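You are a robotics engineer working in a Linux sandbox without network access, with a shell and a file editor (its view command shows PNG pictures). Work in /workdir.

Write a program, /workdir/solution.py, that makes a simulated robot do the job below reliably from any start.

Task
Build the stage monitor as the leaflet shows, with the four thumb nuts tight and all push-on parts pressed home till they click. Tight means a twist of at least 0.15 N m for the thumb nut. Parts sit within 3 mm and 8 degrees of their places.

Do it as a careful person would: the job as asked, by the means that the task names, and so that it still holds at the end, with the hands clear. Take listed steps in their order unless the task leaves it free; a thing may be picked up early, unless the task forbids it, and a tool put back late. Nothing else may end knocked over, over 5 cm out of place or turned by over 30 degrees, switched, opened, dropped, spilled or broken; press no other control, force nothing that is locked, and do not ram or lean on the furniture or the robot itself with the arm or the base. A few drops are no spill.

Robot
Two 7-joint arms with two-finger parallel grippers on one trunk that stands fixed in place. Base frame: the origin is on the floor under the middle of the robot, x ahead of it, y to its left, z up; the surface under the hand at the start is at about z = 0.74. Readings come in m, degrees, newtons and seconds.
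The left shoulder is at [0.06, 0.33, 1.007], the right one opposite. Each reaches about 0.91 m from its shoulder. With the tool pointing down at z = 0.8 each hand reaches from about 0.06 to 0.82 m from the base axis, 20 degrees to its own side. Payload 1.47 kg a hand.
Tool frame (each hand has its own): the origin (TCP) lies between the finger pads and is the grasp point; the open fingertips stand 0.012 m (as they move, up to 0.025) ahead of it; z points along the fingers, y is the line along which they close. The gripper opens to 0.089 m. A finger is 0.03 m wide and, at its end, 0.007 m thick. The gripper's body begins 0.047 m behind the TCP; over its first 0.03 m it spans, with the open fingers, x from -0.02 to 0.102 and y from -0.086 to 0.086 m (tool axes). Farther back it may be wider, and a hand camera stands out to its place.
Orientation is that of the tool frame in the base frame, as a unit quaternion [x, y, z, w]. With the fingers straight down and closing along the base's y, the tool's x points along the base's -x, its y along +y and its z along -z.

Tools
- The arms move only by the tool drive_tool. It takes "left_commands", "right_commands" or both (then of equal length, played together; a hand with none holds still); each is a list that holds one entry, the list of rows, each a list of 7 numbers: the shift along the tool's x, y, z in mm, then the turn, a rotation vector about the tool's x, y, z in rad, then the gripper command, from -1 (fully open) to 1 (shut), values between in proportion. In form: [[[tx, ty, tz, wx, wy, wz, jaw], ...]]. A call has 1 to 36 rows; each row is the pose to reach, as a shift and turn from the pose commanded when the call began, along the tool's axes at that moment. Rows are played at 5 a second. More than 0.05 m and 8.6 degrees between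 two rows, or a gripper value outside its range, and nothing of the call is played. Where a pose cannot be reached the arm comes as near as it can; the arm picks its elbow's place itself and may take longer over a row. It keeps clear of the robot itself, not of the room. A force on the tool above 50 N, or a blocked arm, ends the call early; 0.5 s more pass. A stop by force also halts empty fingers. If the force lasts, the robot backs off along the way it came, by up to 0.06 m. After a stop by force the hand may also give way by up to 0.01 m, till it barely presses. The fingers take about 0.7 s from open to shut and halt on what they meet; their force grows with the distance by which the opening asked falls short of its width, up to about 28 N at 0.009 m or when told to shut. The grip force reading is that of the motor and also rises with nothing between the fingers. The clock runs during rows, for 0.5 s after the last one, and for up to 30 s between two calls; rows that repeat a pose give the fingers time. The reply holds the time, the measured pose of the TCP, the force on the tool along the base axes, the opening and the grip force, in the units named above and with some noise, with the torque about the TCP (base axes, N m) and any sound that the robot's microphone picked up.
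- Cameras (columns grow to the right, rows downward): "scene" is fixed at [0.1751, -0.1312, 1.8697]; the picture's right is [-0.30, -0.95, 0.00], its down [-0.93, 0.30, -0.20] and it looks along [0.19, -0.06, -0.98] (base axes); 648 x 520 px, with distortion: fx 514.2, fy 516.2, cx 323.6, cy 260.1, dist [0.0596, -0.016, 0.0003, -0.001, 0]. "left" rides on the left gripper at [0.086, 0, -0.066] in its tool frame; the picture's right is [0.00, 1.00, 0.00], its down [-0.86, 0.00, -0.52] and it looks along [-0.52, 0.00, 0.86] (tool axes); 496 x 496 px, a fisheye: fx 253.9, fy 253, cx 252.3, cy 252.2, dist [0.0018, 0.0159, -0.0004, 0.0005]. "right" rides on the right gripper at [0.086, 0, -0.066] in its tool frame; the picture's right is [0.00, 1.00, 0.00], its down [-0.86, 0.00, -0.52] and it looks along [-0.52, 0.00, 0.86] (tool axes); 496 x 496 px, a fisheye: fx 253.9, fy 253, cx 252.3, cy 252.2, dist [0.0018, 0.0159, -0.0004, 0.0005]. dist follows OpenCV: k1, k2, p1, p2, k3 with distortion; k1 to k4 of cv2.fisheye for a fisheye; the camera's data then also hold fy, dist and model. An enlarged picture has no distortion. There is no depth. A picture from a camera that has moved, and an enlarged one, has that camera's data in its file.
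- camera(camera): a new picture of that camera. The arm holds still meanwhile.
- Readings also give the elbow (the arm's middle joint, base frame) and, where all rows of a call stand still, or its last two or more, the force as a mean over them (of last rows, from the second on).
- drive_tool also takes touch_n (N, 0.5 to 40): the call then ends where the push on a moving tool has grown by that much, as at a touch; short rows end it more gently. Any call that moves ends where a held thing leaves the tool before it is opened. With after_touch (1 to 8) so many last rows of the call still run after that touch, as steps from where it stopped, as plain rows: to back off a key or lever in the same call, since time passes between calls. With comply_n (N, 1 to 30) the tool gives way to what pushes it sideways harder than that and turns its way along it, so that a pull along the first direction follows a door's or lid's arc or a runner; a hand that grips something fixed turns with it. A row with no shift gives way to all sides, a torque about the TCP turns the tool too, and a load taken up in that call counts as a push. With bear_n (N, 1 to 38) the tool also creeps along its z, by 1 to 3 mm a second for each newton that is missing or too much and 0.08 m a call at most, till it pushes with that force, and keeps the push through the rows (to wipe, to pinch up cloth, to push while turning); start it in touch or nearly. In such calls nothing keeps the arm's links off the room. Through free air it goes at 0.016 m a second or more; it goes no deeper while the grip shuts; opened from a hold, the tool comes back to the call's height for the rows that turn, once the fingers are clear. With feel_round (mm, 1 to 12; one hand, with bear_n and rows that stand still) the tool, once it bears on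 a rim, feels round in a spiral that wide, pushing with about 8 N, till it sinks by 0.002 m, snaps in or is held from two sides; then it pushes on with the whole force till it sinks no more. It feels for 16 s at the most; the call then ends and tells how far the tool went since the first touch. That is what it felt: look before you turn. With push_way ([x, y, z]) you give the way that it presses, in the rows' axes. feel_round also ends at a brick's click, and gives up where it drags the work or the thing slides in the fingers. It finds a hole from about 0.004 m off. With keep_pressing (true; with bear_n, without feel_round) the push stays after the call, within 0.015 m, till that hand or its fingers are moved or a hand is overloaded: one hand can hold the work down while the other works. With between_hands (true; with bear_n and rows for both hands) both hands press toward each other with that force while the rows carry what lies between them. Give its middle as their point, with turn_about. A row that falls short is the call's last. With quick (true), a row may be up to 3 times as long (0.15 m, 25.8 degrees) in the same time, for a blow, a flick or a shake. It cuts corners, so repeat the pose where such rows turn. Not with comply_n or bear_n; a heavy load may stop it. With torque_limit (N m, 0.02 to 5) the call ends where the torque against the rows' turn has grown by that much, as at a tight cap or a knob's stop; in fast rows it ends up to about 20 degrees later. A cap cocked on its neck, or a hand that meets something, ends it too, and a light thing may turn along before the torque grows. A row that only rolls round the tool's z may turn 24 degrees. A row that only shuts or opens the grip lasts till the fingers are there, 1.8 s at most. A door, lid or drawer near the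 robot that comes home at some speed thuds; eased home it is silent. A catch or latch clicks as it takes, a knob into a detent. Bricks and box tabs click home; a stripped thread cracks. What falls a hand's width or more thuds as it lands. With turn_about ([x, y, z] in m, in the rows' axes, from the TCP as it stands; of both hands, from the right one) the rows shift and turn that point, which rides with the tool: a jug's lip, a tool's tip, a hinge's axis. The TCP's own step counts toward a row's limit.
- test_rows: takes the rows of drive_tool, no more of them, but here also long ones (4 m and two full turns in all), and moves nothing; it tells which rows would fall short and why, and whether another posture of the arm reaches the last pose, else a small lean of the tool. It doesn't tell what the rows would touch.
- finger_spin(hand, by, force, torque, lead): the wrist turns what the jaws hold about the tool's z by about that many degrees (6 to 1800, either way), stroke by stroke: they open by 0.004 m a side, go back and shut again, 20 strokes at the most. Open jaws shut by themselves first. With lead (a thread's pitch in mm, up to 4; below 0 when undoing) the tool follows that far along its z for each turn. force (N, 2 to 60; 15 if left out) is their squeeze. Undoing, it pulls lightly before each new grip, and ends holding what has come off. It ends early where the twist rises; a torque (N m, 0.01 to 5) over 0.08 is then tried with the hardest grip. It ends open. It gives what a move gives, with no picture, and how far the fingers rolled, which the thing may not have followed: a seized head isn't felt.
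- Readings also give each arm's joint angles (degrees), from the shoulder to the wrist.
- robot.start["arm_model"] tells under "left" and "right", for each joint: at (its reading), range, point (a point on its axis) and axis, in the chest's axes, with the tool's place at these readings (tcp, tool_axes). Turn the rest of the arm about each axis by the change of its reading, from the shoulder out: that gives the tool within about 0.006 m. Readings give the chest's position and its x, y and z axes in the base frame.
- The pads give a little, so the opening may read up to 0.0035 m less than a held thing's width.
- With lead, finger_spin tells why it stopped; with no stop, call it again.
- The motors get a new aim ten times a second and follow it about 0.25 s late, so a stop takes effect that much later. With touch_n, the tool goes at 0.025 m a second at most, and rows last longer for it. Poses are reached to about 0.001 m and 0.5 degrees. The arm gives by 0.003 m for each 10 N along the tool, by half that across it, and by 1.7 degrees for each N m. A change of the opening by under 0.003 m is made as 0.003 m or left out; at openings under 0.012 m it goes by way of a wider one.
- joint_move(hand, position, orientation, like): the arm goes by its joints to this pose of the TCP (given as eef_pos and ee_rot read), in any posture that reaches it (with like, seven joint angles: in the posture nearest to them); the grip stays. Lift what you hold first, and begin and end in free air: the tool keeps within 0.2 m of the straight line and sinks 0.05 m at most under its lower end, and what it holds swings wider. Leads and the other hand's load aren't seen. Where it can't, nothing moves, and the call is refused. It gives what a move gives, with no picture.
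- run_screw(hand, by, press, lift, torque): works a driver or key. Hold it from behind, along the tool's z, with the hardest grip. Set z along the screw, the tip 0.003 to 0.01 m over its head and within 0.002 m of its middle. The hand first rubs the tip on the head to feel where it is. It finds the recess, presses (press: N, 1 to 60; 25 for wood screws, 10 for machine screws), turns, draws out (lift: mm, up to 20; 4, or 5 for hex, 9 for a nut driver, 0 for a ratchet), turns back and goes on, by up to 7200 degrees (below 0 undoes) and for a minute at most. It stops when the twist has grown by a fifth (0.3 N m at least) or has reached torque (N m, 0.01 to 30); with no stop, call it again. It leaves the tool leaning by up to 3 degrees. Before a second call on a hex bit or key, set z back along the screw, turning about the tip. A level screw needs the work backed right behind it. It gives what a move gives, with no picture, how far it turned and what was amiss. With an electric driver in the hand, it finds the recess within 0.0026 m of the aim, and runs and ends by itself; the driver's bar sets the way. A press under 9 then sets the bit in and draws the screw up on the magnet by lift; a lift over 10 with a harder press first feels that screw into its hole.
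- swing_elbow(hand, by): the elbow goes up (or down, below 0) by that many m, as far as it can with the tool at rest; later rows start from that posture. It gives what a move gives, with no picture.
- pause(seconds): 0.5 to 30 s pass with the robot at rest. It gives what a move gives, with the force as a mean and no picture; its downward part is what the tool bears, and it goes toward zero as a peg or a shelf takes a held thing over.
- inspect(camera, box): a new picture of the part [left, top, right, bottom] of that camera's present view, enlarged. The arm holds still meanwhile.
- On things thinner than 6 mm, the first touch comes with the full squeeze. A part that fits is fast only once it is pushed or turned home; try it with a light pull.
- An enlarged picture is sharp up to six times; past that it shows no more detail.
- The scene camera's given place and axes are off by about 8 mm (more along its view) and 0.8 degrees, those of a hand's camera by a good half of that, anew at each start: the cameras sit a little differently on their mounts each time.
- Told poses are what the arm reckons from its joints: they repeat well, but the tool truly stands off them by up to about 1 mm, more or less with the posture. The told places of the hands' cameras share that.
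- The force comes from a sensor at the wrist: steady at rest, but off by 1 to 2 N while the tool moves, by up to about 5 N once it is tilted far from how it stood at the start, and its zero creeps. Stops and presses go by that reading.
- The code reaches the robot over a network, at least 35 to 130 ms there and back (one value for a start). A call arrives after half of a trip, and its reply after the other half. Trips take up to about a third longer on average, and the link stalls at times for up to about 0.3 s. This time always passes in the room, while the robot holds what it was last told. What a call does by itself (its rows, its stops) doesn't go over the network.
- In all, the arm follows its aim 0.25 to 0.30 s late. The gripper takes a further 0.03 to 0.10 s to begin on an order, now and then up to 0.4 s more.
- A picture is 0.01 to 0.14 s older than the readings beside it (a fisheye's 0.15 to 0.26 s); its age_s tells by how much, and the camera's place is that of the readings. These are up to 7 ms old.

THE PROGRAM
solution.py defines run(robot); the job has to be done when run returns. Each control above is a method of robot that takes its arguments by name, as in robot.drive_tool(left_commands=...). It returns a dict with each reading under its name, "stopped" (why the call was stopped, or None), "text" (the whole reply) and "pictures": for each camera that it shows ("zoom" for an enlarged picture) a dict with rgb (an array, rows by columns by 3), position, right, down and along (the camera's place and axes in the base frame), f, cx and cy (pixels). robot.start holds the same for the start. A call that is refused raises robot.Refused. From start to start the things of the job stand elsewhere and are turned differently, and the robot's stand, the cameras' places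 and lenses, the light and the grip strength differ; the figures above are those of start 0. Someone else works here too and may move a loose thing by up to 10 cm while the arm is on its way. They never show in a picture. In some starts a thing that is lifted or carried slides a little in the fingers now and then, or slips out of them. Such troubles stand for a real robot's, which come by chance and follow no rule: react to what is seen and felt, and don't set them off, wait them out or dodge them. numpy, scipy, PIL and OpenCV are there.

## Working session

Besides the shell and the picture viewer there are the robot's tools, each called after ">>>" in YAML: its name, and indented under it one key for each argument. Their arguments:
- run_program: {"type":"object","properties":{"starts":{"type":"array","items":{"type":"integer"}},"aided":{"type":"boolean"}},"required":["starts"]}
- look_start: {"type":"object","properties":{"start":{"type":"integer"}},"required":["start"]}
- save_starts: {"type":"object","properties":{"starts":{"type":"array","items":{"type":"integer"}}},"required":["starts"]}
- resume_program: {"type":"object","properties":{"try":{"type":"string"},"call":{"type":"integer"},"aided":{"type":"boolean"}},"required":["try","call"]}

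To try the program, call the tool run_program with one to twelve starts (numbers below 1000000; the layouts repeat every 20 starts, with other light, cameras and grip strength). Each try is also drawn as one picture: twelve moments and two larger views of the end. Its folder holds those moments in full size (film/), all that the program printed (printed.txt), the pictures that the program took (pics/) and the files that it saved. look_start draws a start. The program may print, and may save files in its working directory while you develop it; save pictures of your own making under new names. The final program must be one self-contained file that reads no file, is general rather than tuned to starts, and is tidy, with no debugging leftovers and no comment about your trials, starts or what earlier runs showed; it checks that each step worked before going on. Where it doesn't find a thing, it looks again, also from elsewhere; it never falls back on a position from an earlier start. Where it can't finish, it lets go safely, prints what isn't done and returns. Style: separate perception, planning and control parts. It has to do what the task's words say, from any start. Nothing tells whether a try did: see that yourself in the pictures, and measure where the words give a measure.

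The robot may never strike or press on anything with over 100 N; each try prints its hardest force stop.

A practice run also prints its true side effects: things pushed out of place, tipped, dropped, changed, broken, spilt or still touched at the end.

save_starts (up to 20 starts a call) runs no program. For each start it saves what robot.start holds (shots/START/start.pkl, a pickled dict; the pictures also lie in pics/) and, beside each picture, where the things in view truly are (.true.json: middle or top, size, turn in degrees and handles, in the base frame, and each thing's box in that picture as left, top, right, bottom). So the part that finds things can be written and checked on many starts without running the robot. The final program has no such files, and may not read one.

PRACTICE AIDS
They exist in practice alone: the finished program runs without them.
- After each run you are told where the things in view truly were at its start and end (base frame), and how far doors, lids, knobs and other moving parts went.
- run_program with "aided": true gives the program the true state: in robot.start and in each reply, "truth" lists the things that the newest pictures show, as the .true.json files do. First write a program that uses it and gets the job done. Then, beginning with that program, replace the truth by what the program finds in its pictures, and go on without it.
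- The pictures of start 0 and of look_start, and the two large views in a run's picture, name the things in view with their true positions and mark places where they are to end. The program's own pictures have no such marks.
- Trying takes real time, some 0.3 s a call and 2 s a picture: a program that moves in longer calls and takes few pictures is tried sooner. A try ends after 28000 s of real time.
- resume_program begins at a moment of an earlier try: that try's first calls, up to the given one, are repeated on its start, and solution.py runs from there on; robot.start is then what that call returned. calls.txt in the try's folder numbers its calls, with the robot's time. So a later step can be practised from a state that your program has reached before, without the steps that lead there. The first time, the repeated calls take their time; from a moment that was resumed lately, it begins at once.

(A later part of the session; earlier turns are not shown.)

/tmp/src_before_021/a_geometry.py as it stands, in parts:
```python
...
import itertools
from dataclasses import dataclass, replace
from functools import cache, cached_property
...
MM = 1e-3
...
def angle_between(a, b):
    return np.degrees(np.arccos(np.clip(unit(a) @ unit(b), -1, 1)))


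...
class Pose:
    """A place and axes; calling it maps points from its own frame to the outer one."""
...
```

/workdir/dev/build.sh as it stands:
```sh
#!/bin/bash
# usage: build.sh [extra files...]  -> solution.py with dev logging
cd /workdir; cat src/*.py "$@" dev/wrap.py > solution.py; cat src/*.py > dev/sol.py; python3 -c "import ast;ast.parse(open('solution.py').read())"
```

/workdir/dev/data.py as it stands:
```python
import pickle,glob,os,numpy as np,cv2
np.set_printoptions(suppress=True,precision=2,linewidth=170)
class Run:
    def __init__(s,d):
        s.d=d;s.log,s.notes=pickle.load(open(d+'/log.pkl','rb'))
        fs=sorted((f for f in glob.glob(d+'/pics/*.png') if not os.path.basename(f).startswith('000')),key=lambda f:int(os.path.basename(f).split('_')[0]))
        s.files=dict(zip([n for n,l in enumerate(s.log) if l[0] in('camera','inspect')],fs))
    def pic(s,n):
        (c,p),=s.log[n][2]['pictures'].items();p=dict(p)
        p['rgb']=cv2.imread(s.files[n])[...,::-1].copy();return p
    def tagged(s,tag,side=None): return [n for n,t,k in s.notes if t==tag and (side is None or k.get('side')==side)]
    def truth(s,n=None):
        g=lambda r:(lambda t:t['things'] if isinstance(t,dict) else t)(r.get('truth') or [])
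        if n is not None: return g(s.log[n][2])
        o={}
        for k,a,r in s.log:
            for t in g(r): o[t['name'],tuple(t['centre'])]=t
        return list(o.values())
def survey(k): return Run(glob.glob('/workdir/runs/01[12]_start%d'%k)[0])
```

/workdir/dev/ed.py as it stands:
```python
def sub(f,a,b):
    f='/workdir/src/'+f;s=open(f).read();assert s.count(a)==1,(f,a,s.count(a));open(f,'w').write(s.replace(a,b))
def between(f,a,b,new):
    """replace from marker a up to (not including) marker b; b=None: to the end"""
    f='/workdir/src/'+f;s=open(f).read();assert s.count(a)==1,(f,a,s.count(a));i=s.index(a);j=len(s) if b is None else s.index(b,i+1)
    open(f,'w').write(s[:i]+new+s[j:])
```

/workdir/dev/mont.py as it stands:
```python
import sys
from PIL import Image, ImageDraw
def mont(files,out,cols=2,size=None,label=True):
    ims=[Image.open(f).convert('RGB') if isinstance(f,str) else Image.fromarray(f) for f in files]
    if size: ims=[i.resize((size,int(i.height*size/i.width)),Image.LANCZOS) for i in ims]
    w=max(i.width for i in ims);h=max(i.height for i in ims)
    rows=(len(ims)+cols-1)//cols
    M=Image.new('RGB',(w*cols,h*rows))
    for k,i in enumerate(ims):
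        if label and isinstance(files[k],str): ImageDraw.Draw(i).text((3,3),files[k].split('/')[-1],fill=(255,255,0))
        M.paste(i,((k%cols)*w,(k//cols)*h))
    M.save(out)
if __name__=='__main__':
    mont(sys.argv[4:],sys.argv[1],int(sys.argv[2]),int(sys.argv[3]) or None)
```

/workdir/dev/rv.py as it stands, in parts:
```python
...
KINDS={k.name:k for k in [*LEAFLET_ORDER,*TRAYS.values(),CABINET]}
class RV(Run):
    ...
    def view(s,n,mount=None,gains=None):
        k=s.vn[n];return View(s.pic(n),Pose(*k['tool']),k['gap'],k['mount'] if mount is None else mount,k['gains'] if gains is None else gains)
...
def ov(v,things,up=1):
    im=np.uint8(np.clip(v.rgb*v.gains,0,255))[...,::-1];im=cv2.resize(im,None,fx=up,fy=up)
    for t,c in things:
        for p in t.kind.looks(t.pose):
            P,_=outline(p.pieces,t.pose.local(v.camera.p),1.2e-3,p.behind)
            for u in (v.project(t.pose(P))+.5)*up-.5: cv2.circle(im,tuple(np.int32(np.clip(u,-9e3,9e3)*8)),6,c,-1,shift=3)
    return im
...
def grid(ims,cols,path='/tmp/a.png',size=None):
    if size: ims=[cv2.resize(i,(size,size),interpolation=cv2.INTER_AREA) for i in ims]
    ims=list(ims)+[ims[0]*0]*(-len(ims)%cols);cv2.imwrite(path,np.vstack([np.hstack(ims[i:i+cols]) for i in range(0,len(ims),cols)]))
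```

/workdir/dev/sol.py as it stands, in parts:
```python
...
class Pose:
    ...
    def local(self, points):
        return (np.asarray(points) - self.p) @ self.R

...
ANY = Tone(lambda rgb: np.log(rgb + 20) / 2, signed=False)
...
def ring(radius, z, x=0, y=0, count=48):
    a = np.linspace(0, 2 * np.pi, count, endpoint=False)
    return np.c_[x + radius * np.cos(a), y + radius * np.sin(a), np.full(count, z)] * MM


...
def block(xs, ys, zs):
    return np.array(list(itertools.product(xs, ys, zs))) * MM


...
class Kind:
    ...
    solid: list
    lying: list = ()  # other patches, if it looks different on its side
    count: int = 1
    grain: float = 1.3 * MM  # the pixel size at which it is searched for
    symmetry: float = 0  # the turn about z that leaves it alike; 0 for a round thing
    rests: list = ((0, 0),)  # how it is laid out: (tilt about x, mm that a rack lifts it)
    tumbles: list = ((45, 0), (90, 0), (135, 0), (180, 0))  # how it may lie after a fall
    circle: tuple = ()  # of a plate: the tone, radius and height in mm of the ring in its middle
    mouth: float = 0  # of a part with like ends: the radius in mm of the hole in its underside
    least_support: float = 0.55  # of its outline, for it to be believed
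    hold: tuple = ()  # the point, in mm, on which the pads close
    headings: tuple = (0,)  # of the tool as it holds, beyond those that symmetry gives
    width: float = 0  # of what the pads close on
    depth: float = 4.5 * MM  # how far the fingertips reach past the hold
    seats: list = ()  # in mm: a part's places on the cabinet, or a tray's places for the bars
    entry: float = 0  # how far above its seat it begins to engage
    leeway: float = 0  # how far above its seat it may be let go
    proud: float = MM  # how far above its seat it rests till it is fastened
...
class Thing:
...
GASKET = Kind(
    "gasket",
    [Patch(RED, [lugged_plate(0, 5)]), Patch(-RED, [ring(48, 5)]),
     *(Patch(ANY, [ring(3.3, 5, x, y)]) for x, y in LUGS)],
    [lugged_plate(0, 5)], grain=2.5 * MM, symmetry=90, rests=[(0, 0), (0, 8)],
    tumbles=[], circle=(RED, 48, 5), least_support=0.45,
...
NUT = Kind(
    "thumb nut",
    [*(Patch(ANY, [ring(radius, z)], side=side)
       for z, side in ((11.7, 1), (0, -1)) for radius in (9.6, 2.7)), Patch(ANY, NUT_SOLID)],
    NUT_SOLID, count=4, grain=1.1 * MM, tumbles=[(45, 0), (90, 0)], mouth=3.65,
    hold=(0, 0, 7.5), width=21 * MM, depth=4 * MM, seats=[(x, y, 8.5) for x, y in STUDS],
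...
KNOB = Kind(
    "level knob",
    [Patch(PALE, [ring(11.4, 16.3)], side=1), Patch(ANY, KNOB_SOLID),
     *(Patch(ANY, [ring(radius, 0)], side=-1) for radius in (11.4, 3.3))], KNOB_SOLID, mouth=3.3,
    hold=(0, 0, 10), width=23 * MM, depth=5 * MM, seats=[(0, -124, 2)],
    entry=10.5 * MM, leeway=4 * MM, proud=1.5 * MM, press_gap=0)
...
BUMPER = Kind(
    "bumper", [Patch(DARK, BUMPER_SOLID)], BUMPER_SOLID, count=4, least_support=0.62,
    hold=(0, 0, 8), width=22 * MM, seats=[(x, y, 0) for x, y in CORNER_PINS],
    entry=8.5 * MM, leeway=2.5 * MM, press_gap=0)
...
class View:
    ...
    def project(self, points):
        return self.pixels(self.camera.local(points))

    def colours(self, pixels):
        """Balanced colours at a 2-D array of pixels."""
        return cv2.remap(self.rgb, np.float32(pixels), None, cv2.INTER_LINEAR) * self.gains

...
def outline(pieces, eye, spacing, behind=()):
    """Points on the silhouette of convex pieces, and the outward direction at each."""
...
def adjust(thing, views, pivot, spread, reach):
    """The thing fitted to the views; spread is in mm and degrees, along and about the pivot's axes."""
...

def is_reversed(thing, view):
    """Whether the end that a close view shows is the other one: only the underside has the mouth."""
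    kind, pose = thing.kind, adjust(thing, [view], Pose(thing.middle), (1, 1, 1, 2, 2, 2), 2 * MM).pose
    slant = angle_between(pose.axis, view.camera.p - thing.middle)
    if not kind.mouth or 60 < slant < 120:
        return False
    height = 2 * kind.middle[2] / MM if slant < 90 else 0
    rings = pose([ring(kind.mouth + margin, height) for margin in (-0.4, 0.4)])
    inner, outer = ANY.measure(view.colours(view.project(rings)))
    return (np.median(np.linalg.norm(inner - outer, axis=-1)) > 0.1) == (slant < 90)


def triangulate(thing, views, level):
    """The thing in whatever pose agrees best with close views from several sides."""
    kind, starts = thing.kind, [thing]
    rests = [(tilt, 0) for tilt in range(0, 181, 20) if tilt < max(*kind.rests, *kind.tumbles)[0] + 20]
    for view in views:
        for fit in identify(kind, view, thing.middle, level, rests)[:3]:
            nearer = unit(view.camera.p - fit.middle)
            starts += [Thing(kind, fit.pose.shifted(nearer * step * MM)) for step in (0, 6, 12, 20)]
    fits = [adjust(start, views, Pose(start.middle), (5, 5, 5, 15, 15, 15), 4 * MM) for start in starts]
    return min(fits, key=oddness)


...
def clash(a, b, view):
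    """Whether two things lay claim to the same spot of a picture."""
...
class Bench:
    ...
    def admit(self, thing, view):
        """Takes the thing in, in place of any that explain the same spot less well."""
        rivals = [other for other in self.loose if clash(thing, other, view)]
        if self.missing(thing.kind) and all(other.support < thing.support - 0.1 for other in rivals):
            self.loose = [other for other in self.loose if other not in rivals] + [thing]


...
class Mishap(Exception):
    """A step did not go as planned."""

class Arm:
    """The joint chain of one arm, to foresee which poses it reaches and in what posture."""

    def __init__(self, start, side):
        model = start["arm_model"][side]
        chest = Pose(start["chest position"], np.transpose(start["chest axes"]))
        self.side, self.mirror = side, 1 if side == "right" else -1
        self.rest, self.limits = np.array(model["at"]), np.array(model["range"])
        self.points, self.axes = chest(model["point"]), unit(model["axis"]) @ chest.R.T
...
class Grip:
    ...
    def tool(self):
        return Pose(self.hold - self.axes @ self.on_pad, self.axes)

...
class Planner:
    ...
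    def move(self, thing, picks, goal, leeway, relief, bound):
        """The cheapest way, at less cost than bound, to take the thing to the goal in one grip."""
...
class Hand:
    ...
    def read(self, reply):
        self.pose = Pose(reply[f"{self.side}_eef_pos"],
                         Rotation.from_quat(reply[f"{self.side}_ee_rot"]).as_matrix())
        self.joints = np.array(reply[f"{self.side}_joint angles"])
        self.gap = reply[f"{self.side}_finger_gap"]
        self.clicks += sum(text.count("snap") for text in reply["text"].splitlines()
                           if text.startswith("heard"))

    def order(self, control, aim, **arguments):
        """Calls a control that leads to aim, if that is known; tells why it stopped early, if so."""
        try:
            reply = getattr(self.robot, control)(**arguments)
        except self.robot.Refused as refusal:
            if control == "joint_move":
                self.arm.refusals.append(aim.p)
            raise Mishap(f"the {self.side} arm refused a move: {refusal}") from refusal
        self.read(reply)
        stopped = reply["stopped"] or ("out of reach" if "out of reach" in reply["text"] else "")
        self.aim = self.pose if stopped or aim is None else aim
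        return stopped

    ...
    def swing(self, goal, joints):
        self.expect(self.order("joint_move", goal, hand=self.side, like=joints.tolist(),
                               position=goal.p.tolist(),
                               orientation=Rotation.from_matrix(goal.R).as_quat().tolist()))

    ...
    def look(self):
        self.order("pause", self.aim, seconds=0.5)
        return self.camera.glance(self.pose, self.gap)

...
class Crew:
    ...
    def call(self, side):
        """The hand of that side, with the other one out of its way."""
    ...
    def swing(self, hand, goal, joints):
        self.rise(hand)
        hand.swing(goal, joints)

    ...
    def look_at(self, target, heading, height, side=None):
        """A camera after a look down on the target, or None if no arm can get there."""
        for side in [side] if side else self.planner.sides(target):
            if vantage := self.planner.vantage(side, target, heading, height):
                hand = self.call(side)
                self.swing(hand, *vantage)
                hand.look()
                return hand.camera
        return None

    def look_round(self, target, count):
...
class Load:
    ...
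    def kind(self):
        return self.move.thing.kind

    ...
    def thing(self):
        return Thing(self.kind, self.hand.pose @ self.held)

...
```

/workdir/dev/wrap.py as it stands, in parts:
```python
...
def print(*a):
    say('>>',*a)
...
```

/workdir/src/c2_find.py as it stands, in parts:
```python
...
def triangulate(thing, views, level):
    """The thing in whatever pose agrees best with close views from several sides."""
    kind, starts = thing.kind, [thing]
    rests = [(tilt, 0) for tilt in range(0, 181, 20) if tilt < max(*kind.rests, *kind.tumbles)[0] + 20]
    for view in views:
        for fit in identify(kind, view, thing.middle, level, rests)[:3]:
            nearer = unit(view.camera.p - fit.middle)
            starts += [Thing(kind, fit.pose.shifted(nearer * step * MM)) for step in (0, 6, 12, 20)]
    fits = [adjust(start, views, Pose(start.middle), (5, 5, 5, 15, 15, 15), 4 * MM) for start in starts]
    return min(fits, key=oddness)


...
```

```bash
cd /workdir && cat > /tmp/e5.py <<'E'
from ed import *
sub('c2_find.py','''    rests = [(tilt, 0) for tilt in range(0, 181, 20) if tilt < max(*kind.rests, *kind.tumbles)[0] + 20]
''','''    steepest = max(tilt for tilt, _ in (*kind.rests, *kind.tumbles))
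    rests = [(tilt, 0) for tilt in range(0, 181, 20) if tilt < steepest + 20]
''')
E
dev/py /tmp/e5.py; for s in 97 104 107; do echo "=== $s"; grep -a -E "^# (>>|STEP|SPOILT|spoil|reversed\? True|DROPPED|OUT|wall|Trace)" runs/021_start$s/log.txt | cut -c3-110 | uniq -c | awk '{$1=($1>1?$1"x":"");print}' ; done
```

```text
=== 97
 DROPPED gasket [472 42 828] t0 s1.00 row 4 gap 0.0
 >> gasket: dropped on purpose
 STEP OK gasket 85
 STEP OK woofer 36
 reversed? True t180 slant 175 mode blind
 SPOILT lying
 STEP OK thumb nut 367
 STEP OK thumb nut 220
 >> thumb nut: the hand met something on the way down
 DROPPED thumb nut [490 -415 866] t0 s1.00 row 9 gap 0.0
 >> thumb nut: dropped on purpose
 STEP OK thumb nut 312
 STEP OK thumb nut 218
 reversed? True t180 slant 121 mode blind
 SPOILT lying
 reversed? True t90 slant 53 mode wrong
 SPOILT flat
 reversed? True t91 slant 52 mode None
 >> level knob: it lies the other way up
 STEP OK level knob 202
 DROPPED bumper [425 -577 804] t2 s1.00 row 3 gap 0.0
 >> bumper: dropped on purpose
 STEP OK bumper 103
 STEP OK bumper 51
 STEP OK bumper 62
 DROPPED bumper [422 -298 873] t0 s1.00 row 8 gap 0.0
 >> bumper: dropped on purpose
3x >> bumper: it does not go into its seat
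 >> bumper: the right hand's move ended early: stopped in row 5 (right hand): the held thing left the tool; t
 STEP OK bumper 759
 DROPPED fuse [499 -398 875] t0 s1.00 row 10 gap 0.0
 >> fuse: dropped on purpose
 STEP OK fuse 124
 wall 4722 sim 2617 calls 1371
=== 104
 STEP OK gasket 54
 STEP OK woofer 37
 reversed? True t180 slant 125 mode blind
 SPOILT lying
 reversed? True t90 slant 33 mode wrong
 SPOILT flat
 reversed? True t1 slant 38 mode None
 >> thumb nut: it lies the other way up
 STEP OK thumb nut 737
 >> thumb nut: it is no longer where it was
 STEP OK thumb nut 256
 STEP OK thumb nut 241
 DROPPED thumb nut [560 -517 837] t0 s1.00 row 5 gap 0.0
 >> thumb nut: dropped on purpose
 >> thumb nut: no hand can get a grip on it
 >> thumb nut: the left arm refused a move: it found no way there; nothing moved
 >> thumb nut: the right arm refused a move: it found no way there; nothing moved
 >> thumb nut: no hand can get a grip on it
2x >> thumb nut: the left arm refused a move: it found no way there; nothing moved
 STEP FAILED thumb nut 1606
 reversed? True t180 slant 123 mode blind
 SPOILT lying
 STEP OK level knob 137
 DROPPED bumper [360 -389 892] t0 s1.00 row 10 gap 0.0
 >> bumper: dropped on purpose
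 STEP OK bumper 146
 DROPPED bumper [429 -439 858] t0 s1.00 row 5 gap 0.0
 >> bumper: dropped on purpose
 STEP OK bumper 120
 DROPPED bumper [416 -315 886] t0 s1.00 row 11 gap 0.0
 >> bumper: dropped on purpose
 STEP OK bumper 122
 DROPPED bumper [393 -408 872] t1 s1.00 row 4 gap 0.0
 >> bumper: dropped on purpose
 >> bumper: the right arm refused a move: it found no way there; nothing moved
5x >> bumper: out of time
 STEP FAILED bumper 807
 OUT OF TIME
 >> Not done: the thumb nut at (45, 17) mm on the cabinet is not fitted.
 >> Not done: the bumper at (-79, 134) mm on the cabinet is not fitted.
 >> Not done: the fuse at (-66, -14) mm on the cabinet is not fitted.
 wall 5627 sim 4346 calls 3008
=== 107
 DROPPED gasket [491 -56 849] t1 s1.00 row 7 gap 0.0
 >> gasket: dropped on purpose
 STEP OK gasket 138
 STEP OK woofer 39
 >> thumb nut: it is no longer where it was
 STEP OK thumb nut 280
 STEP OK thumb nut 226
 DROPPED thumb nut [561 -525 847] t0 s1.00 row 7 gap 0.0
 >> thumb nut: dropped on purpose
 STEP OK thumb nut 293
 DROPPED thumb nut [587 -398 878] t0 s1.00 row 9 gap 0.0
 >> thumb nut: dropped on purpose
 reversed? True t0 slant 40 mode None
 >> thumb nut: it lies the other way up
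 STEP OK thumb nut 580
 reversed? True t180 slant 120 mode blind
 SPOILT lying
 reversed? True t91 slant 52 mode wrong
 SPOILT flat
 STEP OK level knob 192
 DROPPED bumper [437 -476 865] t1 s1.00 row 4 gap 0.0
 >> bumper: dropped on purpose
 STEP OK bumper 118
 DROPPED bumper [525 -581 822] t0 s1.00 row 5 gap 0.0
 >> bumper: dropped on purpose
 STEP OK bumper 106
 DROPPED bumper [446 -485 857] t0 s1.00 row 4 gap 0.0
 >> bumper: dropped on purpose
 STEP OK bumper 116
 >> bumper: no hand can get a grip on it
4x >> bumper: it does not go into its seat
2x >> bumper: out of time
 STEP FAILED bumper 838
 OUT OF TIME
 >> Not done: the bumper at (-79, 134) mm on the cabinet is not fitted.
 >> Not done: the fuse at (-66, -14) mm on the cabinet is not fitted.
 wall 5340 sim 3013 calls 1546
```

```bash
cd /workdir && n=$(grep -a -n "DROPPED thumb" runs/021_start104/log.txt | head -1 | cut -d: -f1); tail -n +$n runs/021_start104/log.txt | grep -a -E "^# (admit|PICK|>>|STEP|SETDOWN)|REFUSED" | head -32 | cut -c1-150; grep -a -B3 "right arm refused" runs/021_start104/log.txt | cut -c1-150; echo; for s in 97 107; do grep -a -E "^# (admit bumper|PICK|>>|sight bumper|sight_load bumper|====)" runs/021_start$s/log.txt | grep -a -B9 -m1 "does not go" | cut -c1-150; done
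```

```text
# >> thumb nut: dropped on purpose
# admit thumb nut [393 -148 855] t3 s0.94
# >> thumb nut: no hand can get a grip on it
# admit port tube [564 -564 764] t82 s0.76
# REFUSED joint_move it found no way there; nothing moved
# >> thumb nut: the left arm refused a move: it found no way there; nothing moved
# REFUSED joint_move it found no way there; nothing moved
# >> thumb nut: the right arm refused a move: it found no way there; nothing moved
# admit thumb nut [393 -238 854] t2 s0.94
# >> thumb nut: no hand can get a grip on it
# REFUSED joint_move it found no way there; nothing moved
# >> thumb nut: the left arm refused a move: it found no way there; nothing moved
# REFUSED joint_move it found no way there; nothing moved
# >> thumb nut: the left arm refused a move: it found no way there; nothing moved
# STEP FAILED thumb nut 1606
# PICK r [488 -582 753] t180 c5.5(g3.5 p0.0 u1.8) gap33 h90/96 t25/65 lift11.2
# SETDOWN [385.6 -589.2 756.5]
# admit level knob [382 -582 757] t90 s0.78
# PICK r [382 -582 757] t90 c1.5(g0.1 p0.0 u0.9) gap33 h-85/91 t0/90 lift0.0
# STEP OK level knob 137
# PICK r [309 -536 753] t0 c2.9(g0.0 p0.3 u2.5) gap32 h180/-149 t0/0 lift0.0
# >> bumper: dropped on purpose
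# admit bumper [359 -390 849] t1 s0.85
# PICK r [359 -390 849] t1 c5.1(g0.0 p2.5 u2.5) gap32 h120/136 t1/0 lift0.0
# STEP OK bumper 146
# PICK r [340 -488 753] t0 c0.7(g0.0 p0.3 u0.3) gap32 h180/-134 t0/0 lift0.0
# >> bumper: dropped on purpose
# admit bumper [399 -457 753] t2 s0.85
# PICK r [327 -668 753] t0 c1.7(g0.2 p1.0 u0.3) gap32 h90/76 t0/0 lift0.0
# STEP OK bumper 120
# PICK r [279 -580 753] t0 c2.9(g2.2 p0.2 u0.3) gap32 h165/-120 t0/0 lift0.0
# >> bumper: dropped on purpose
# study thumb nut [205 -137 750] t90 s0.58 [1894, 1898, 1902] -> thumb nut [201 -127 751] t81 s0.52 3.7s
1903 2832 l joint p [299.5, 174.5, 1050.4] h180 t0 F [0, -1, 0] gap 32.4   
# REFUSED joint_move it found no way there; nothing moved
# >> thumb nut: the right arm refused a move: it found no way there; nothing moved
--
# study bumper [389 -171 854] t46 s0.41 [2999, 3003, 3007] -> bumper [390 -168 853] t63 s0.29 2.4s
3008 4346 l joint p [300.0, 173.6, 1049.8] h-180 t0 F [-1, 0, 1] gap 32.4   
# REFUSED joint_move it found no way there; nothing moved
# >> bumper: the right arm refused a move: it found no way there; nothing moved

# admit bumper [360 -263 753] t1 s1.00
# PICK r [360 -263 753] t1 c1.1(g0.0 p0.7 u0.3) gap32 h166/151 t1/0 lift0.0
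# sight bumper [911] s1.00 [-0.0 0.0 -0.2] [-0.0 -0.1 -0.0] at [360.1 -263.0 752.7] t1
# sight bumper [911, 916] s0.90 [-0.1 0.2 -0.4] [0.0 -0.0 -0.2] at [360.0 -262.8 752.4] t1
# sight_load bumper [923] s0.70 [0.1 -0.0 0.0] [0.0 0.0 -0.0] at [456.5 -123.5 862.1] t0
# sight_load bumper [935] s0.85 [0.2 -0.0 0.0] [0.0 0.0 -0.0] at [456.2 -123.7 862.4] t0
# sight_load bumper [946] s0.77 [0.1 -0.0 0.1] [0.0 0.1 -0.0] at [456.8 -123.7 861.8] t0
# sight_load bumper [958] s0.81 [0.2 -0.0 0.0] [0.0 -0.1 0.0] at [456.4 -123.9 862.5] t0
# sight_load bumper [970] s0.77 [0.2 -0.0 0.0] [0.0 -0.1 0.0] at [456.6 -123.6 862.6] t0
# >> bumper: it does not go into its seat
# sight_load bumper [1219] s0.45 [-0.1 0.0 -0.1] [-0.0 -0.4 0.0] at [451.4 -169.0 856.4] t0
# sight_load bumper [1230] s0.50 [-0.6 0.0 -0.1] [-0.0 0.0 0.0] at [450.5 -168.5 863.1] t0
# sight_load bumper [1230] s0.54 [-0.7 0.0 -0.1] [-0.0 -0.1 0.0] at [450.5 -168.4 863.1] t0
# sight_load bumper [1230] s0.46 [-1.7 -0.1 -0.5] [0.0 -1.1 -0.0] at [450.3 -167.3 860.4] t1
# sight_load bumper [1230] s0.31 [-0.0 -0.0 -0.0] [0.0 -0.2 -0.0] at [450.7 -169.0 857.0] t0
# sight_load bumper [1242] s0.50 [-0.6 -0.0 -0.1] [-0.0 0.0 0.0] at [451.4 -169.5 861.9] t0
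# sight_load bumper [1242] s0.54 [-0.7 0.1 -0.1] [0.0 -0.1 0.0] at [451.4 -169.4 861.9] t0
# sight_load bumper [1242] s0.44 [-1.6 0.2 -0.5] [-0.1 -1.1 0.0] at [450.9 -168.5 859.2] t1
# sight_load bumper [1242] s0.28 [-0.2 -0.0 -0.1] [0.0 -0.3 -0.0] at [451.6 -169.9 855.8] t0
# >> bumper: it does not go into its seat
```

```bash
cd /workdir && grep -a -E "^# (study bumper|admit bumper|PICK|>>|sight bumper)" runs/021_start107/log.txt | tail -22 | head -12 | cut -c1-150; cat > /tmp/v8.py <<'E'
from rv import *
ims=[]
def add(s,n,gain=2.5,crop=None):
    r=RV(f'021_start{s}');v=r.view(n);im=np.uint8(np.clip((v.rgb*v.gains/255)**.6*255*1.1,0,255))[...,::-1];ims.append(cv2.resize(im,(400,400)))
    print(s,n,[(np.round(x['centre'],3).tolist(),int(x['tilt'])) for x in r.truth(n) or [] if 'bumper' in x['name']])
for n in (911,916,923): add(97,n)
r=RV('021_start97');k=[k for m,k in r.adj if k['kind']=='bumper' and k['who']=='sight' and len(k['views'])==2][1];add(97,k['views'][-1])
r=RV('021_start107');k=[k for m,k in r.adj if k['kind']=='bumper' and k['who']=='sight' and len(k['views'])==2 and m<1219][-1]
for n in (*k['views'],1219): add(107,n)
r=RV('021_start104');w=[m for m in sorted(r.vn) if r.view(m).fisheye is not None and 1000<m<1500 and np.linalg.norm(r.view(m).tool.p[:2]-(.55,-.58))<.15][0]
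v=r.view(w);u=v.project(np.array([.598,-.606,.75]));im=cv2.getRectSubPix(ov(v,[]),(120,120),(float(u[0]),float(u[1])));ims.append(cv2.resize(im,(400,400),interpolation=cv2.INTER_CUBIC));print(w)
grid(ims,4)
E
dev/py /tmp/v8.py
```

```text
# PICK r [429 -507 759] t0 c0.6(g0.0 p0.1 u0.4) gap32 h-120/-45 t0/0 lift0.0
# sight bumper [1285] s0.87 [-0.2 -0.4 -0.1] [0.0 -0.0 -0.1] at [429.3 -507.9 759.1] t0
# sight bumper [1285, 1290] s0.43 [0.0 0.0 -0.2] [0.0 -0.0 -0.3] at [429.3 -507.8 758.9] t0
# sight bumper [1290] s0.90 [-0.8 -1.2 -0.0] [0.0 0.0 -0.2] at [428.5 -509.0 758.9] t0
# >> bumper: it does not go into its seat
# study bumper [430 -508 753] t0 s0.93 [1365, 1369, 1373] -> bumper [429 -508 758] t2 s0.85 2.4s
# admit bumper [429 -508 758] t2 s0.85
# PICK r [429 -508 758] t2 c0.9(g0.0 p0.3 u0.4) gap32 h-120/0 t2/0 lift0.0
# sight bumper [1378] s0.85 [-0.2 0.0 0.0] [-0.0 -0.0 0.1] at [428.6 -507.9 757.9] t2
# sight bumper [1378, 1383] s0.90 [-0.0 0.0 -0.6] [0.0 -0.0 0.0] at [428.6 -507.9 757.4] t2
# >> bumper: it does not go into its seat
# study bumper [430 -507 753] t0 s0.90 [1467, 1471, 1475] -> bumper [429 -507 759] t1 s0.89 2.4s
97 911 [([0.617, -0.39, 0.848], 0), ([0.359, -0.263, 0.748], 180), ([0.614, -0.122, 0.848], 0), ([0.459, -0.391, 0.848], 0)]
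97 916 [([0.617, -0.39, 0.848], 0), ([0.359, -0.263, 0.748], 180), ([0.614, -0.122, 0.848], 0), ([0.459, -0.391, 0.848], 0)]
97 923 [([0.617, -0.39, 0.848], 0), ([0.456, -0.124, 0.858], 179), ([0.614, -0.122, 0.848], 0), ([0.459, -0.391, 0.848], 0)]
97 759 [([0.466, -0.712, 0.748], 0), ([0.387, -0.495, 0.753], 0), ([0.393, -0.565, 0.753], 0), ([0.415, -0.619, 0.753], 0)]
107 1185 [([0.43, -0.508, 0.753], 180), ([0.609, -0.169, 0.848], 0), ([0.61, -0.437, 0.848], 0), ([0.452, -0.437, 0.848], 0)]
107 1190 [([0.43, -0.508, 0.753], 180), ([0.609, -0.169, 0.848], 0), ([0.61, -0.437, 0.848], 0), ([0.452, -0.437, 0.848], 0)]
107 1219 [([0.451, -0.168, 0.857], 174), ([0.609, -0.169, 0.848], 0), ([0.61, -0.437, 0.848], 0), ([0.452, -0.437, 0.848], 0)]
1057
```

View /tmp/a.png

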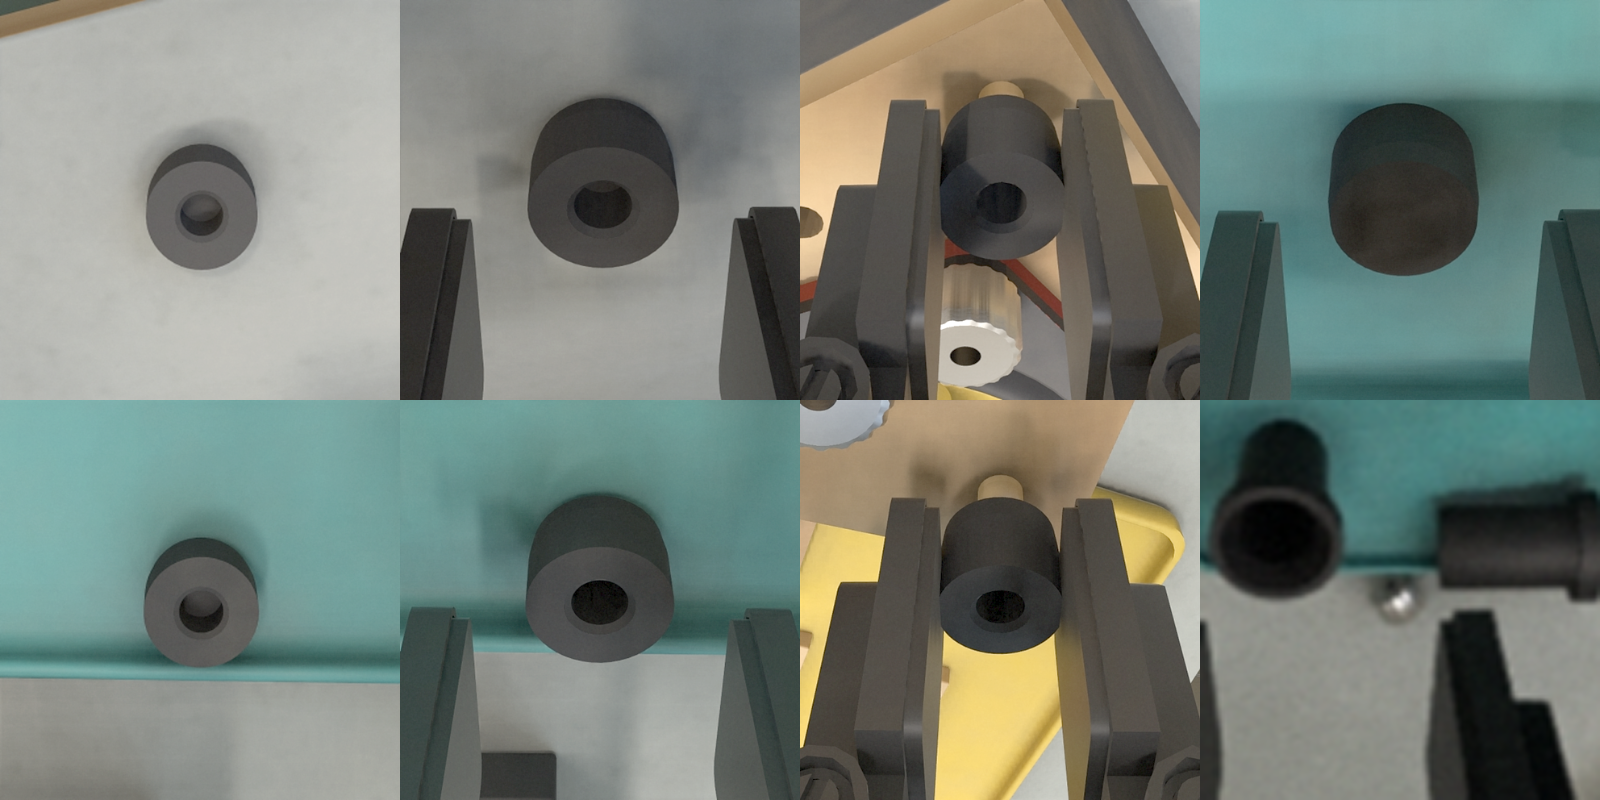

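```bash
cd /workdir && cat > /tmp/e6.py <<'E'
from ed import *
B,C2,C3,D1,D2,E_,F,G=[n+'.py' for n in ['b_things','c2_find','c3_bench','d1_kin','d2_plan','e_hand','f_scout','g_job']]
sub(B,'''    mouth: float = 0  # of a part with like ends: the radius in mm of the hole in its underside
''','''    mouth: tuple = ()  # of a small part: radii in mm within and round the hole in its underside
''')
sub(B,'mouth=3.65,','mouth=(3.25, 4.05),')
sub(B,'mouth=3.3,','mouth=(2.5, 4.5),')
sub(B,'''count=4, least_support=0.62,
''','''count=4, mouth=(3.2, 5.8),
    least_support=0.62,''')
sub(B,'''    least_support=0.62,    hold=(0, 0, 8), width=22 * MM, seats''','''    least_support=0.62, hold=(0, 0, 8), width=22 * MM, seats''')
between(C2,'''def is_reversed(''','''def triangulate(''','''def is_reversed(thing, view):
    """Whether the end that a close view shows is the other one: only the underside has the mouth."""
    slant = angle_between(thing.pose.axis, view.camera.p - thing.middle)
    if not thing.kind.mouth or 62 < slant < 118:
        return False
    from_below = thing.reversed if slant < 90 else thing
    pose = adjust(from_below, [view], Pose(thing.middle), (2, 2, 2, 2, 2, 2), 3 * MM).pose
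    rings = pose([ring(radius, 0) for radius in thing.kind.mouth])
    inner, outer = ANY.measure(view.colours(view.project(rings)))
    return (np.median(np.linalg.norm(inner - outer, axis=-1)) > 0.13) == (slant < 90)


''')
sub(C3,'''        """Takes the thing in, in place of any that explain the same spot less well."""
        rivals = [other for other in self.loose if clash(thing, other, view)]
''','''        """Takes the thing in, in place of any that explain the same spot less well."""
        rivals = [other for other in self.loose if clash(thing, other, view)]
        rivals += [other for other in self.fitted
                   if np.linalg.norm(other.middle - thing.middle) < 8 * MM and other.kind is not GASKET]
''')
sub(D1,'''class Arm:''','''class Refusal(Mishap):
    """The robot did not begin a move."""


class Arm:''')
sub(E_,'raise Mishap(f"the {self.side} arm refused a move','raise Refusal(f"the {self.side} arm refused a move')
sub(E_,'''                hand = self.call(side)
                self.swing(hand, *vantage)
                hand.look()
                return hand.camera
''','''                hand = self.call(side)
                with suppress(Refusal):
                    self.swing(hand, *vantage)
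                    hand.look()
                    return hand.camera
''')
sub('a_geometry.py','from dataclasses','from contextlib import suppress\nfrom dataclasses')
E
dev/py /tmp/e6.py; dev/build.sh dev/probe.py; cat > /tmp/v9.py <<'E'
from rv import *
import glob,os,pickle
rows=[]
for d in sorted(glob.glob('/workdir/runs/02[01]_start*'))+sorted(glob.glob('/workdir/runs/01[89]_start*')):
    try: r=RV(d)
    except Exception as e: continue
    for m,k in r.adj:
        K=KINDS[k['kind']]
        if K.mouth and k['who']=='sight' and len(k['views'])==2 and k['support']>.3:
            t=Thing(K,Pose(*k['b']));v=r.view(k['views'][-1])
            slant=angle_between(t.pose.axis,v.camera.p-t.middle)
            if 62<slant<118: print('graze',os.path.basename(d),m,K.name,'%.0f'%slant);continue
            f=t.reversed if slant<90 else t
            pose=adjust(f,[v],Pose(t.middle),(2,2,2,2,2,2),3*MM).pose
            i,o=ANY.measure(v.colours(v.project(pose([ring(q,0) for q in K.mouth]))))
            tr=[x for x in (r.truth(m) or []) if K.name in x['name'] and np.linalg.norm(np.array(x['centre'])-t.middle)<.012]
            rows.append((K.name,np.median(np.linalg.norm(i-o,axis=-1)),os.path.basename(d)[1:].replace('_start','/'),m,t.tilt,int(tr[0]['tilt']) if tr else -1))
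for K in (NUT,KNOB,BUMPER):
    x=sorted([r for r in rows if r[0]==K.name],reverse=True);print(K.name,len(x),' | '.join('%.2f %s@%d t%.0f/%d'%r[1:] for r in x[:18]))
    print('  missed',[r for r in x if r[5]>150 and r[1]<.13])
E
dev/py /tmp/v9.py
```

```text
graze 020_start80 738 thumb nut 73
thumb nut 133 0.38 21/107@494 t180/180 | 0.36 21/104@297 t1/180 | 0.22 20/87@989 t1/180 | 0.21 21/104@249 t90/90 | 0.20 20/91@852 t1/180 | 0.20 21/107@482 t0/180 | 0.11 21/104@309 t179/180 | 0.10 20/83@862 t1/180 | 0.06 19/74@457 t0/0 | 0.05 20/86@748 t77/-1 | 0.05 19/73@319 t0/0 | 0.04 19/68@321 t0/0 | 0.04 19/74@409 t0/0 | 0.04 20/80@565 t0/0 | 0.04 20/86@701 t0/0 | 0.03 19/64@435 t0/0 | 0.03 21/104@579 t90/90 | 0.03 21/107@428 t1/180
  missed [('thumb nut', np.float32(0.11052777), '21/104', 309, np.float64(179.04340943699495), 180), ('thumb nut', np.float32(0.10493851), '20/83', 862, np.float64(0.5648541461101408), 180), ('thumb nut', np.float32(0.033170044), '21/107', 428, np.float64(0.6499290899668831), 180)]
level knob 29 0.45 20/85@1150 t3/-1 | 0.44 20/85@1248 t2/-1 | 0.26 21/107@822 t91/90 | 0.25 21/97@666 t91/-1 | 0.24 21/97@621 t90/-1 | 0.05 19/74@680 t0/-1 | 0.04 19/63@628 t0/-1 | 0.03 19/78@690 t0/-1 | 0.03 21/107@776 t180/0 | 0.03 18/41@867 t0/-1 | 0.03 19/62@852 t0/-1 | 0.03 21/97@576 t180/-1 | 0.03 19/75@680 t0/-1 | 0.03 20/85@1103 t0/-1 | 0.02 19/69@639 t0/-1 | 0.02 18/47@831 t0/-1 | 0.02 19/68@616 t0/-1 | 0.02 19/60@678 t0/-1
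  missed []
bumper 102 0.13 21/97@1214 t1/180 | 0.08 21/97@1017 t1/180 | 0.07 21/104@2143 t0/0 | 0.07 21/107@1383 t2/180 | 0.06 19/72@667 t0/0 | 0.06 19/74@754 t0/0 | 0.06 18/46@810 t0/0 | 0.06 19/73@721 t0/0 | 0.06 19/62@1029 t1/0 | 0.06 19/64@823 t0/0 | 0.06 19/74@791 t0/0 | 0.06 19/64@709 t0/0 | 0.06 19/62@961 t0/0 | 0.06 18/46@773 t0/0 | 0.06 21/107@1290 t0/180 | 0.06 19/63@706 t0/0 | 0.06 19/64@747 t0/0 | 0.05 18/45@625 t0/0
  missed [('bumper', np.float32(0.12994295), '21/97', 1214, np.float64(1.2054107466232875), 180), ('bumper', np.float32(0.07641475), '21/97', 1017, np.float64(0.8505663487424625), 180), ('bumper', np.float32(0.06703694), '21/107', 1383, np.float64(1.7042033657993119), 180), ('bumper', np.float32(0.056111798), '21/107', 1290, np.float64(0.40460277072047457), 180), ('bumper', np.float32(0.050137237), '21/97', 916, np.float64(0.5322373686500234), 180), ('bumper', np.float32(0.05013191), '21/97', 1114, np.float64(1.8347573231492678), 180), ('bumper', np.float32(0.046443857), '21/107', 1074, np.float64(0.2663633683122317), 180), ('bumper', np.float32(0.038246445), '21/107', 1190, np.float64(0.7232371446473882), 180), ('bumper', np.float32(0.036745764), '21/107', 1485, np.float64(1.0810098457464163), 180)]
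```

```bash
cd /workdir && cat > /tmp/v10.py <<'E'
from rv import *
ims=[]
for d,ms in [('021_start97',(916,1017)),('021_start107',(1190,1290,428)),('021_start104',(309,249)),('020_start83',(862,))]:
    r=RV(d)
    for m,k in r.adj:
        K=KINDS[k['kind']]
        if m in ms and k['who']=='sight' and len(k['views'])==2:
            t=Thing(K,Pose(*k['b']));v=r.view(k['views'][-1]);slant=angle_between(t.pose.axis,v.camera.p-t.middle)
            f=adjust(t.reversed if slant<90 else t,[v],Pose(t.middle),(2,2,2,2,2,2),3*MM)
            im=np.uint8(np.clip((v.rgb*v.gains/255)**.6*255*1.1,0,255))[...,::-1].copy()
            for q in K.mouth:
                for u in v.project(f.pose(ring(q,0))): cv2.circle(im,tuple(np.int32(u)),1,(0,255,0),-1)
            P,_=outline(K.solid,f.pose.local(v.camera.p),1.2e-3)
            for u in v.project(f.pose(P)): cv2.circle(im,tuple(np.int32(u)),1,(0,0,255),-1)
            ims.append(cv2.resize(im,(400,400)))
grid(ims,4)
E
dev/py /tmp/v10.py
```

```text
(no output)
```

View /tmp/a.png

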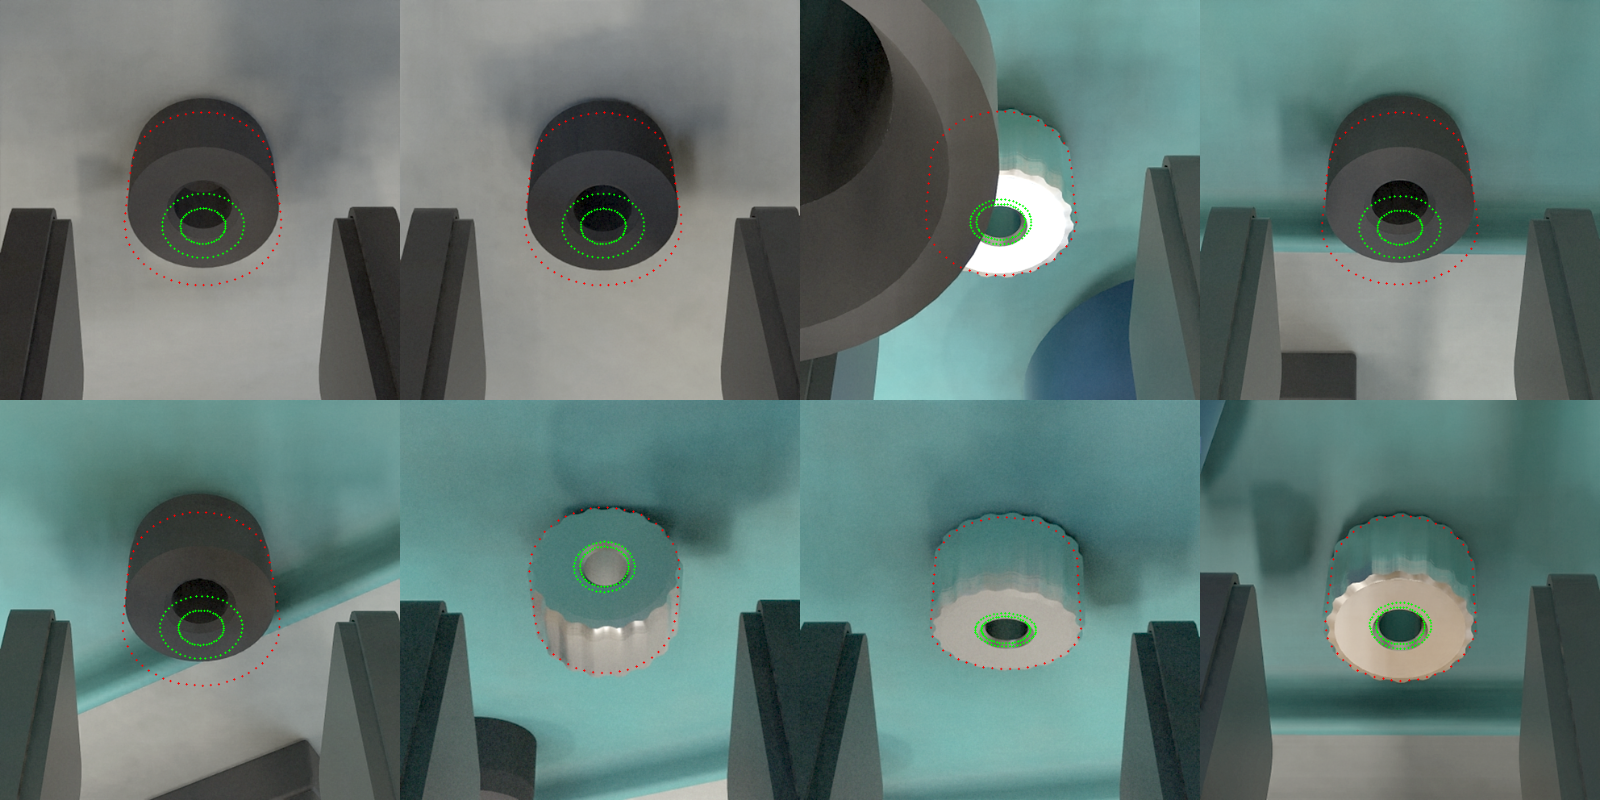

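```bash
cd /workdir && cat > /tmp/e7.py <<'E'
from ed import *
between('c2_find.py','''def is_reversed(''','''def triangulate(''','''def mouth_contrast(thing, view):
    """How clearly the mouth of the underside shows anywhere near the middle of that face."""
    centres = block(*[np.arange(-3.5, 3.6, 0.2)] * 2, (0,))[:, None]
    inner, outer = (ANY.measure(view.colours(view.project(thing.pose(centres + ring(radius, 0)))))
                    for radius in thing.kind.mouth)
    return np.percentile(np.linalg.norm(inner - outer, axis=-1), 40, axis=1).max()


def is_reversed(thing, view):
    """Whether the end of a small part that a close view shows is in fact its other one."""
    slant = angle_between(thing.pose.axis, view.camera.p - thing.middle)
    if not thing.kind.mouth or 62 < slant < 118:
        return False
    if slant < 90:
        return mouth_contrast(thing.reversed, view) > 0.13
    return mouth_contrast(thing, view) < 0.1


''')
s=open('/tmp/v9.py').read()
a=s.index("            pose=adjust");b=s.index("            tr=")
s=s[:a]+s[b:];s=s.replace("np.median(np.linalg.norm(i-o,axis=-1))","float(mouth_contrast(f,v))").replace("x[:18]","x[:16]")
open('/tmp/v9.py','w').write(s)
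E
dev/py /tmp/e7.py; dev/build.sh dev/probe.py; dev/py /tmp/v9.py
```

```text
graze 020_start80 738 thumb nut 73
thumb nut 133 0.91 21/104@297 t1/180 | 0.74 21/107@494 t180/180 | 0.69 21/107@428 t1/180 | 0.47 20/83@862 t1/180 | 0.45 21/107@482 t0/180 | 0.43 21/104@309 t179/180 | 0.38 20/87@989 t1/180 | 0.30 20/91@852 t1/180 | 0.27 21/104@249 t90/90 | 0.08 19/74@457 t0/0 | 0.07 20/86@748 t77/-1 | 0.07 19/73@319 t0/0 | 0.06 19/64@435 t0/0 | 0.05 21/104@579 t90/90 | 0.05 20/86@701 t0/0 | 0.05 20/83@616 t0/0
  missed []
level knob 29 0.45 20/85@1150 t3/-1 | 0.43 20/85@1248 t2/-1 | 0.29 21/107@822 t91/90 | 0.29 21/97@666 t91/-1 | 0.28 21/97@621 t90/-1 | 0.07 19/74@680 t0/-1 | 0.04 19/63@628 t0/-1 | 0.04 19/78@690 t0/-1 | 0.04 21/107@776 t180/0 | 0.04 18/47@831 t0/-1 | 0.04 21/97@576 t180/-1 | 0.04 19/75@680 t0/-1 | 0.04 19/60@678 t0/-1 | 0.04 19/69@639 t0/-1 | 0.04 18/41@867 t0/-1 | 0.03 19/62@852 t0/-1
  missed []
bumper 102 0.50 21/107@1485 t1/180 | 0.50 21/107@1190 t1/180 | 0.47 21/107@1383 t2/180 | 0.45 21/97@916 t1/180 | 0.44 21/107@1290 t0/180 | 0.43 21/97@1114 t2/180 | 0.43 21/97@1017 t1/180 | 0.43 21/97@1214 t1/180 | 0.33 21/107@1074 t0/180 | 0.15 18/46@737 t0/0 | 0.13 19/74@791 t0/0 | 0.12 21/104@2143 t0/0 | 0.12 19/62@961 t0/0 | 0.12 19/62@995 t0/0 | 0.11 18/45@625 t0/0 | 0.11 18/45@700 t0/0
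  missed []
```

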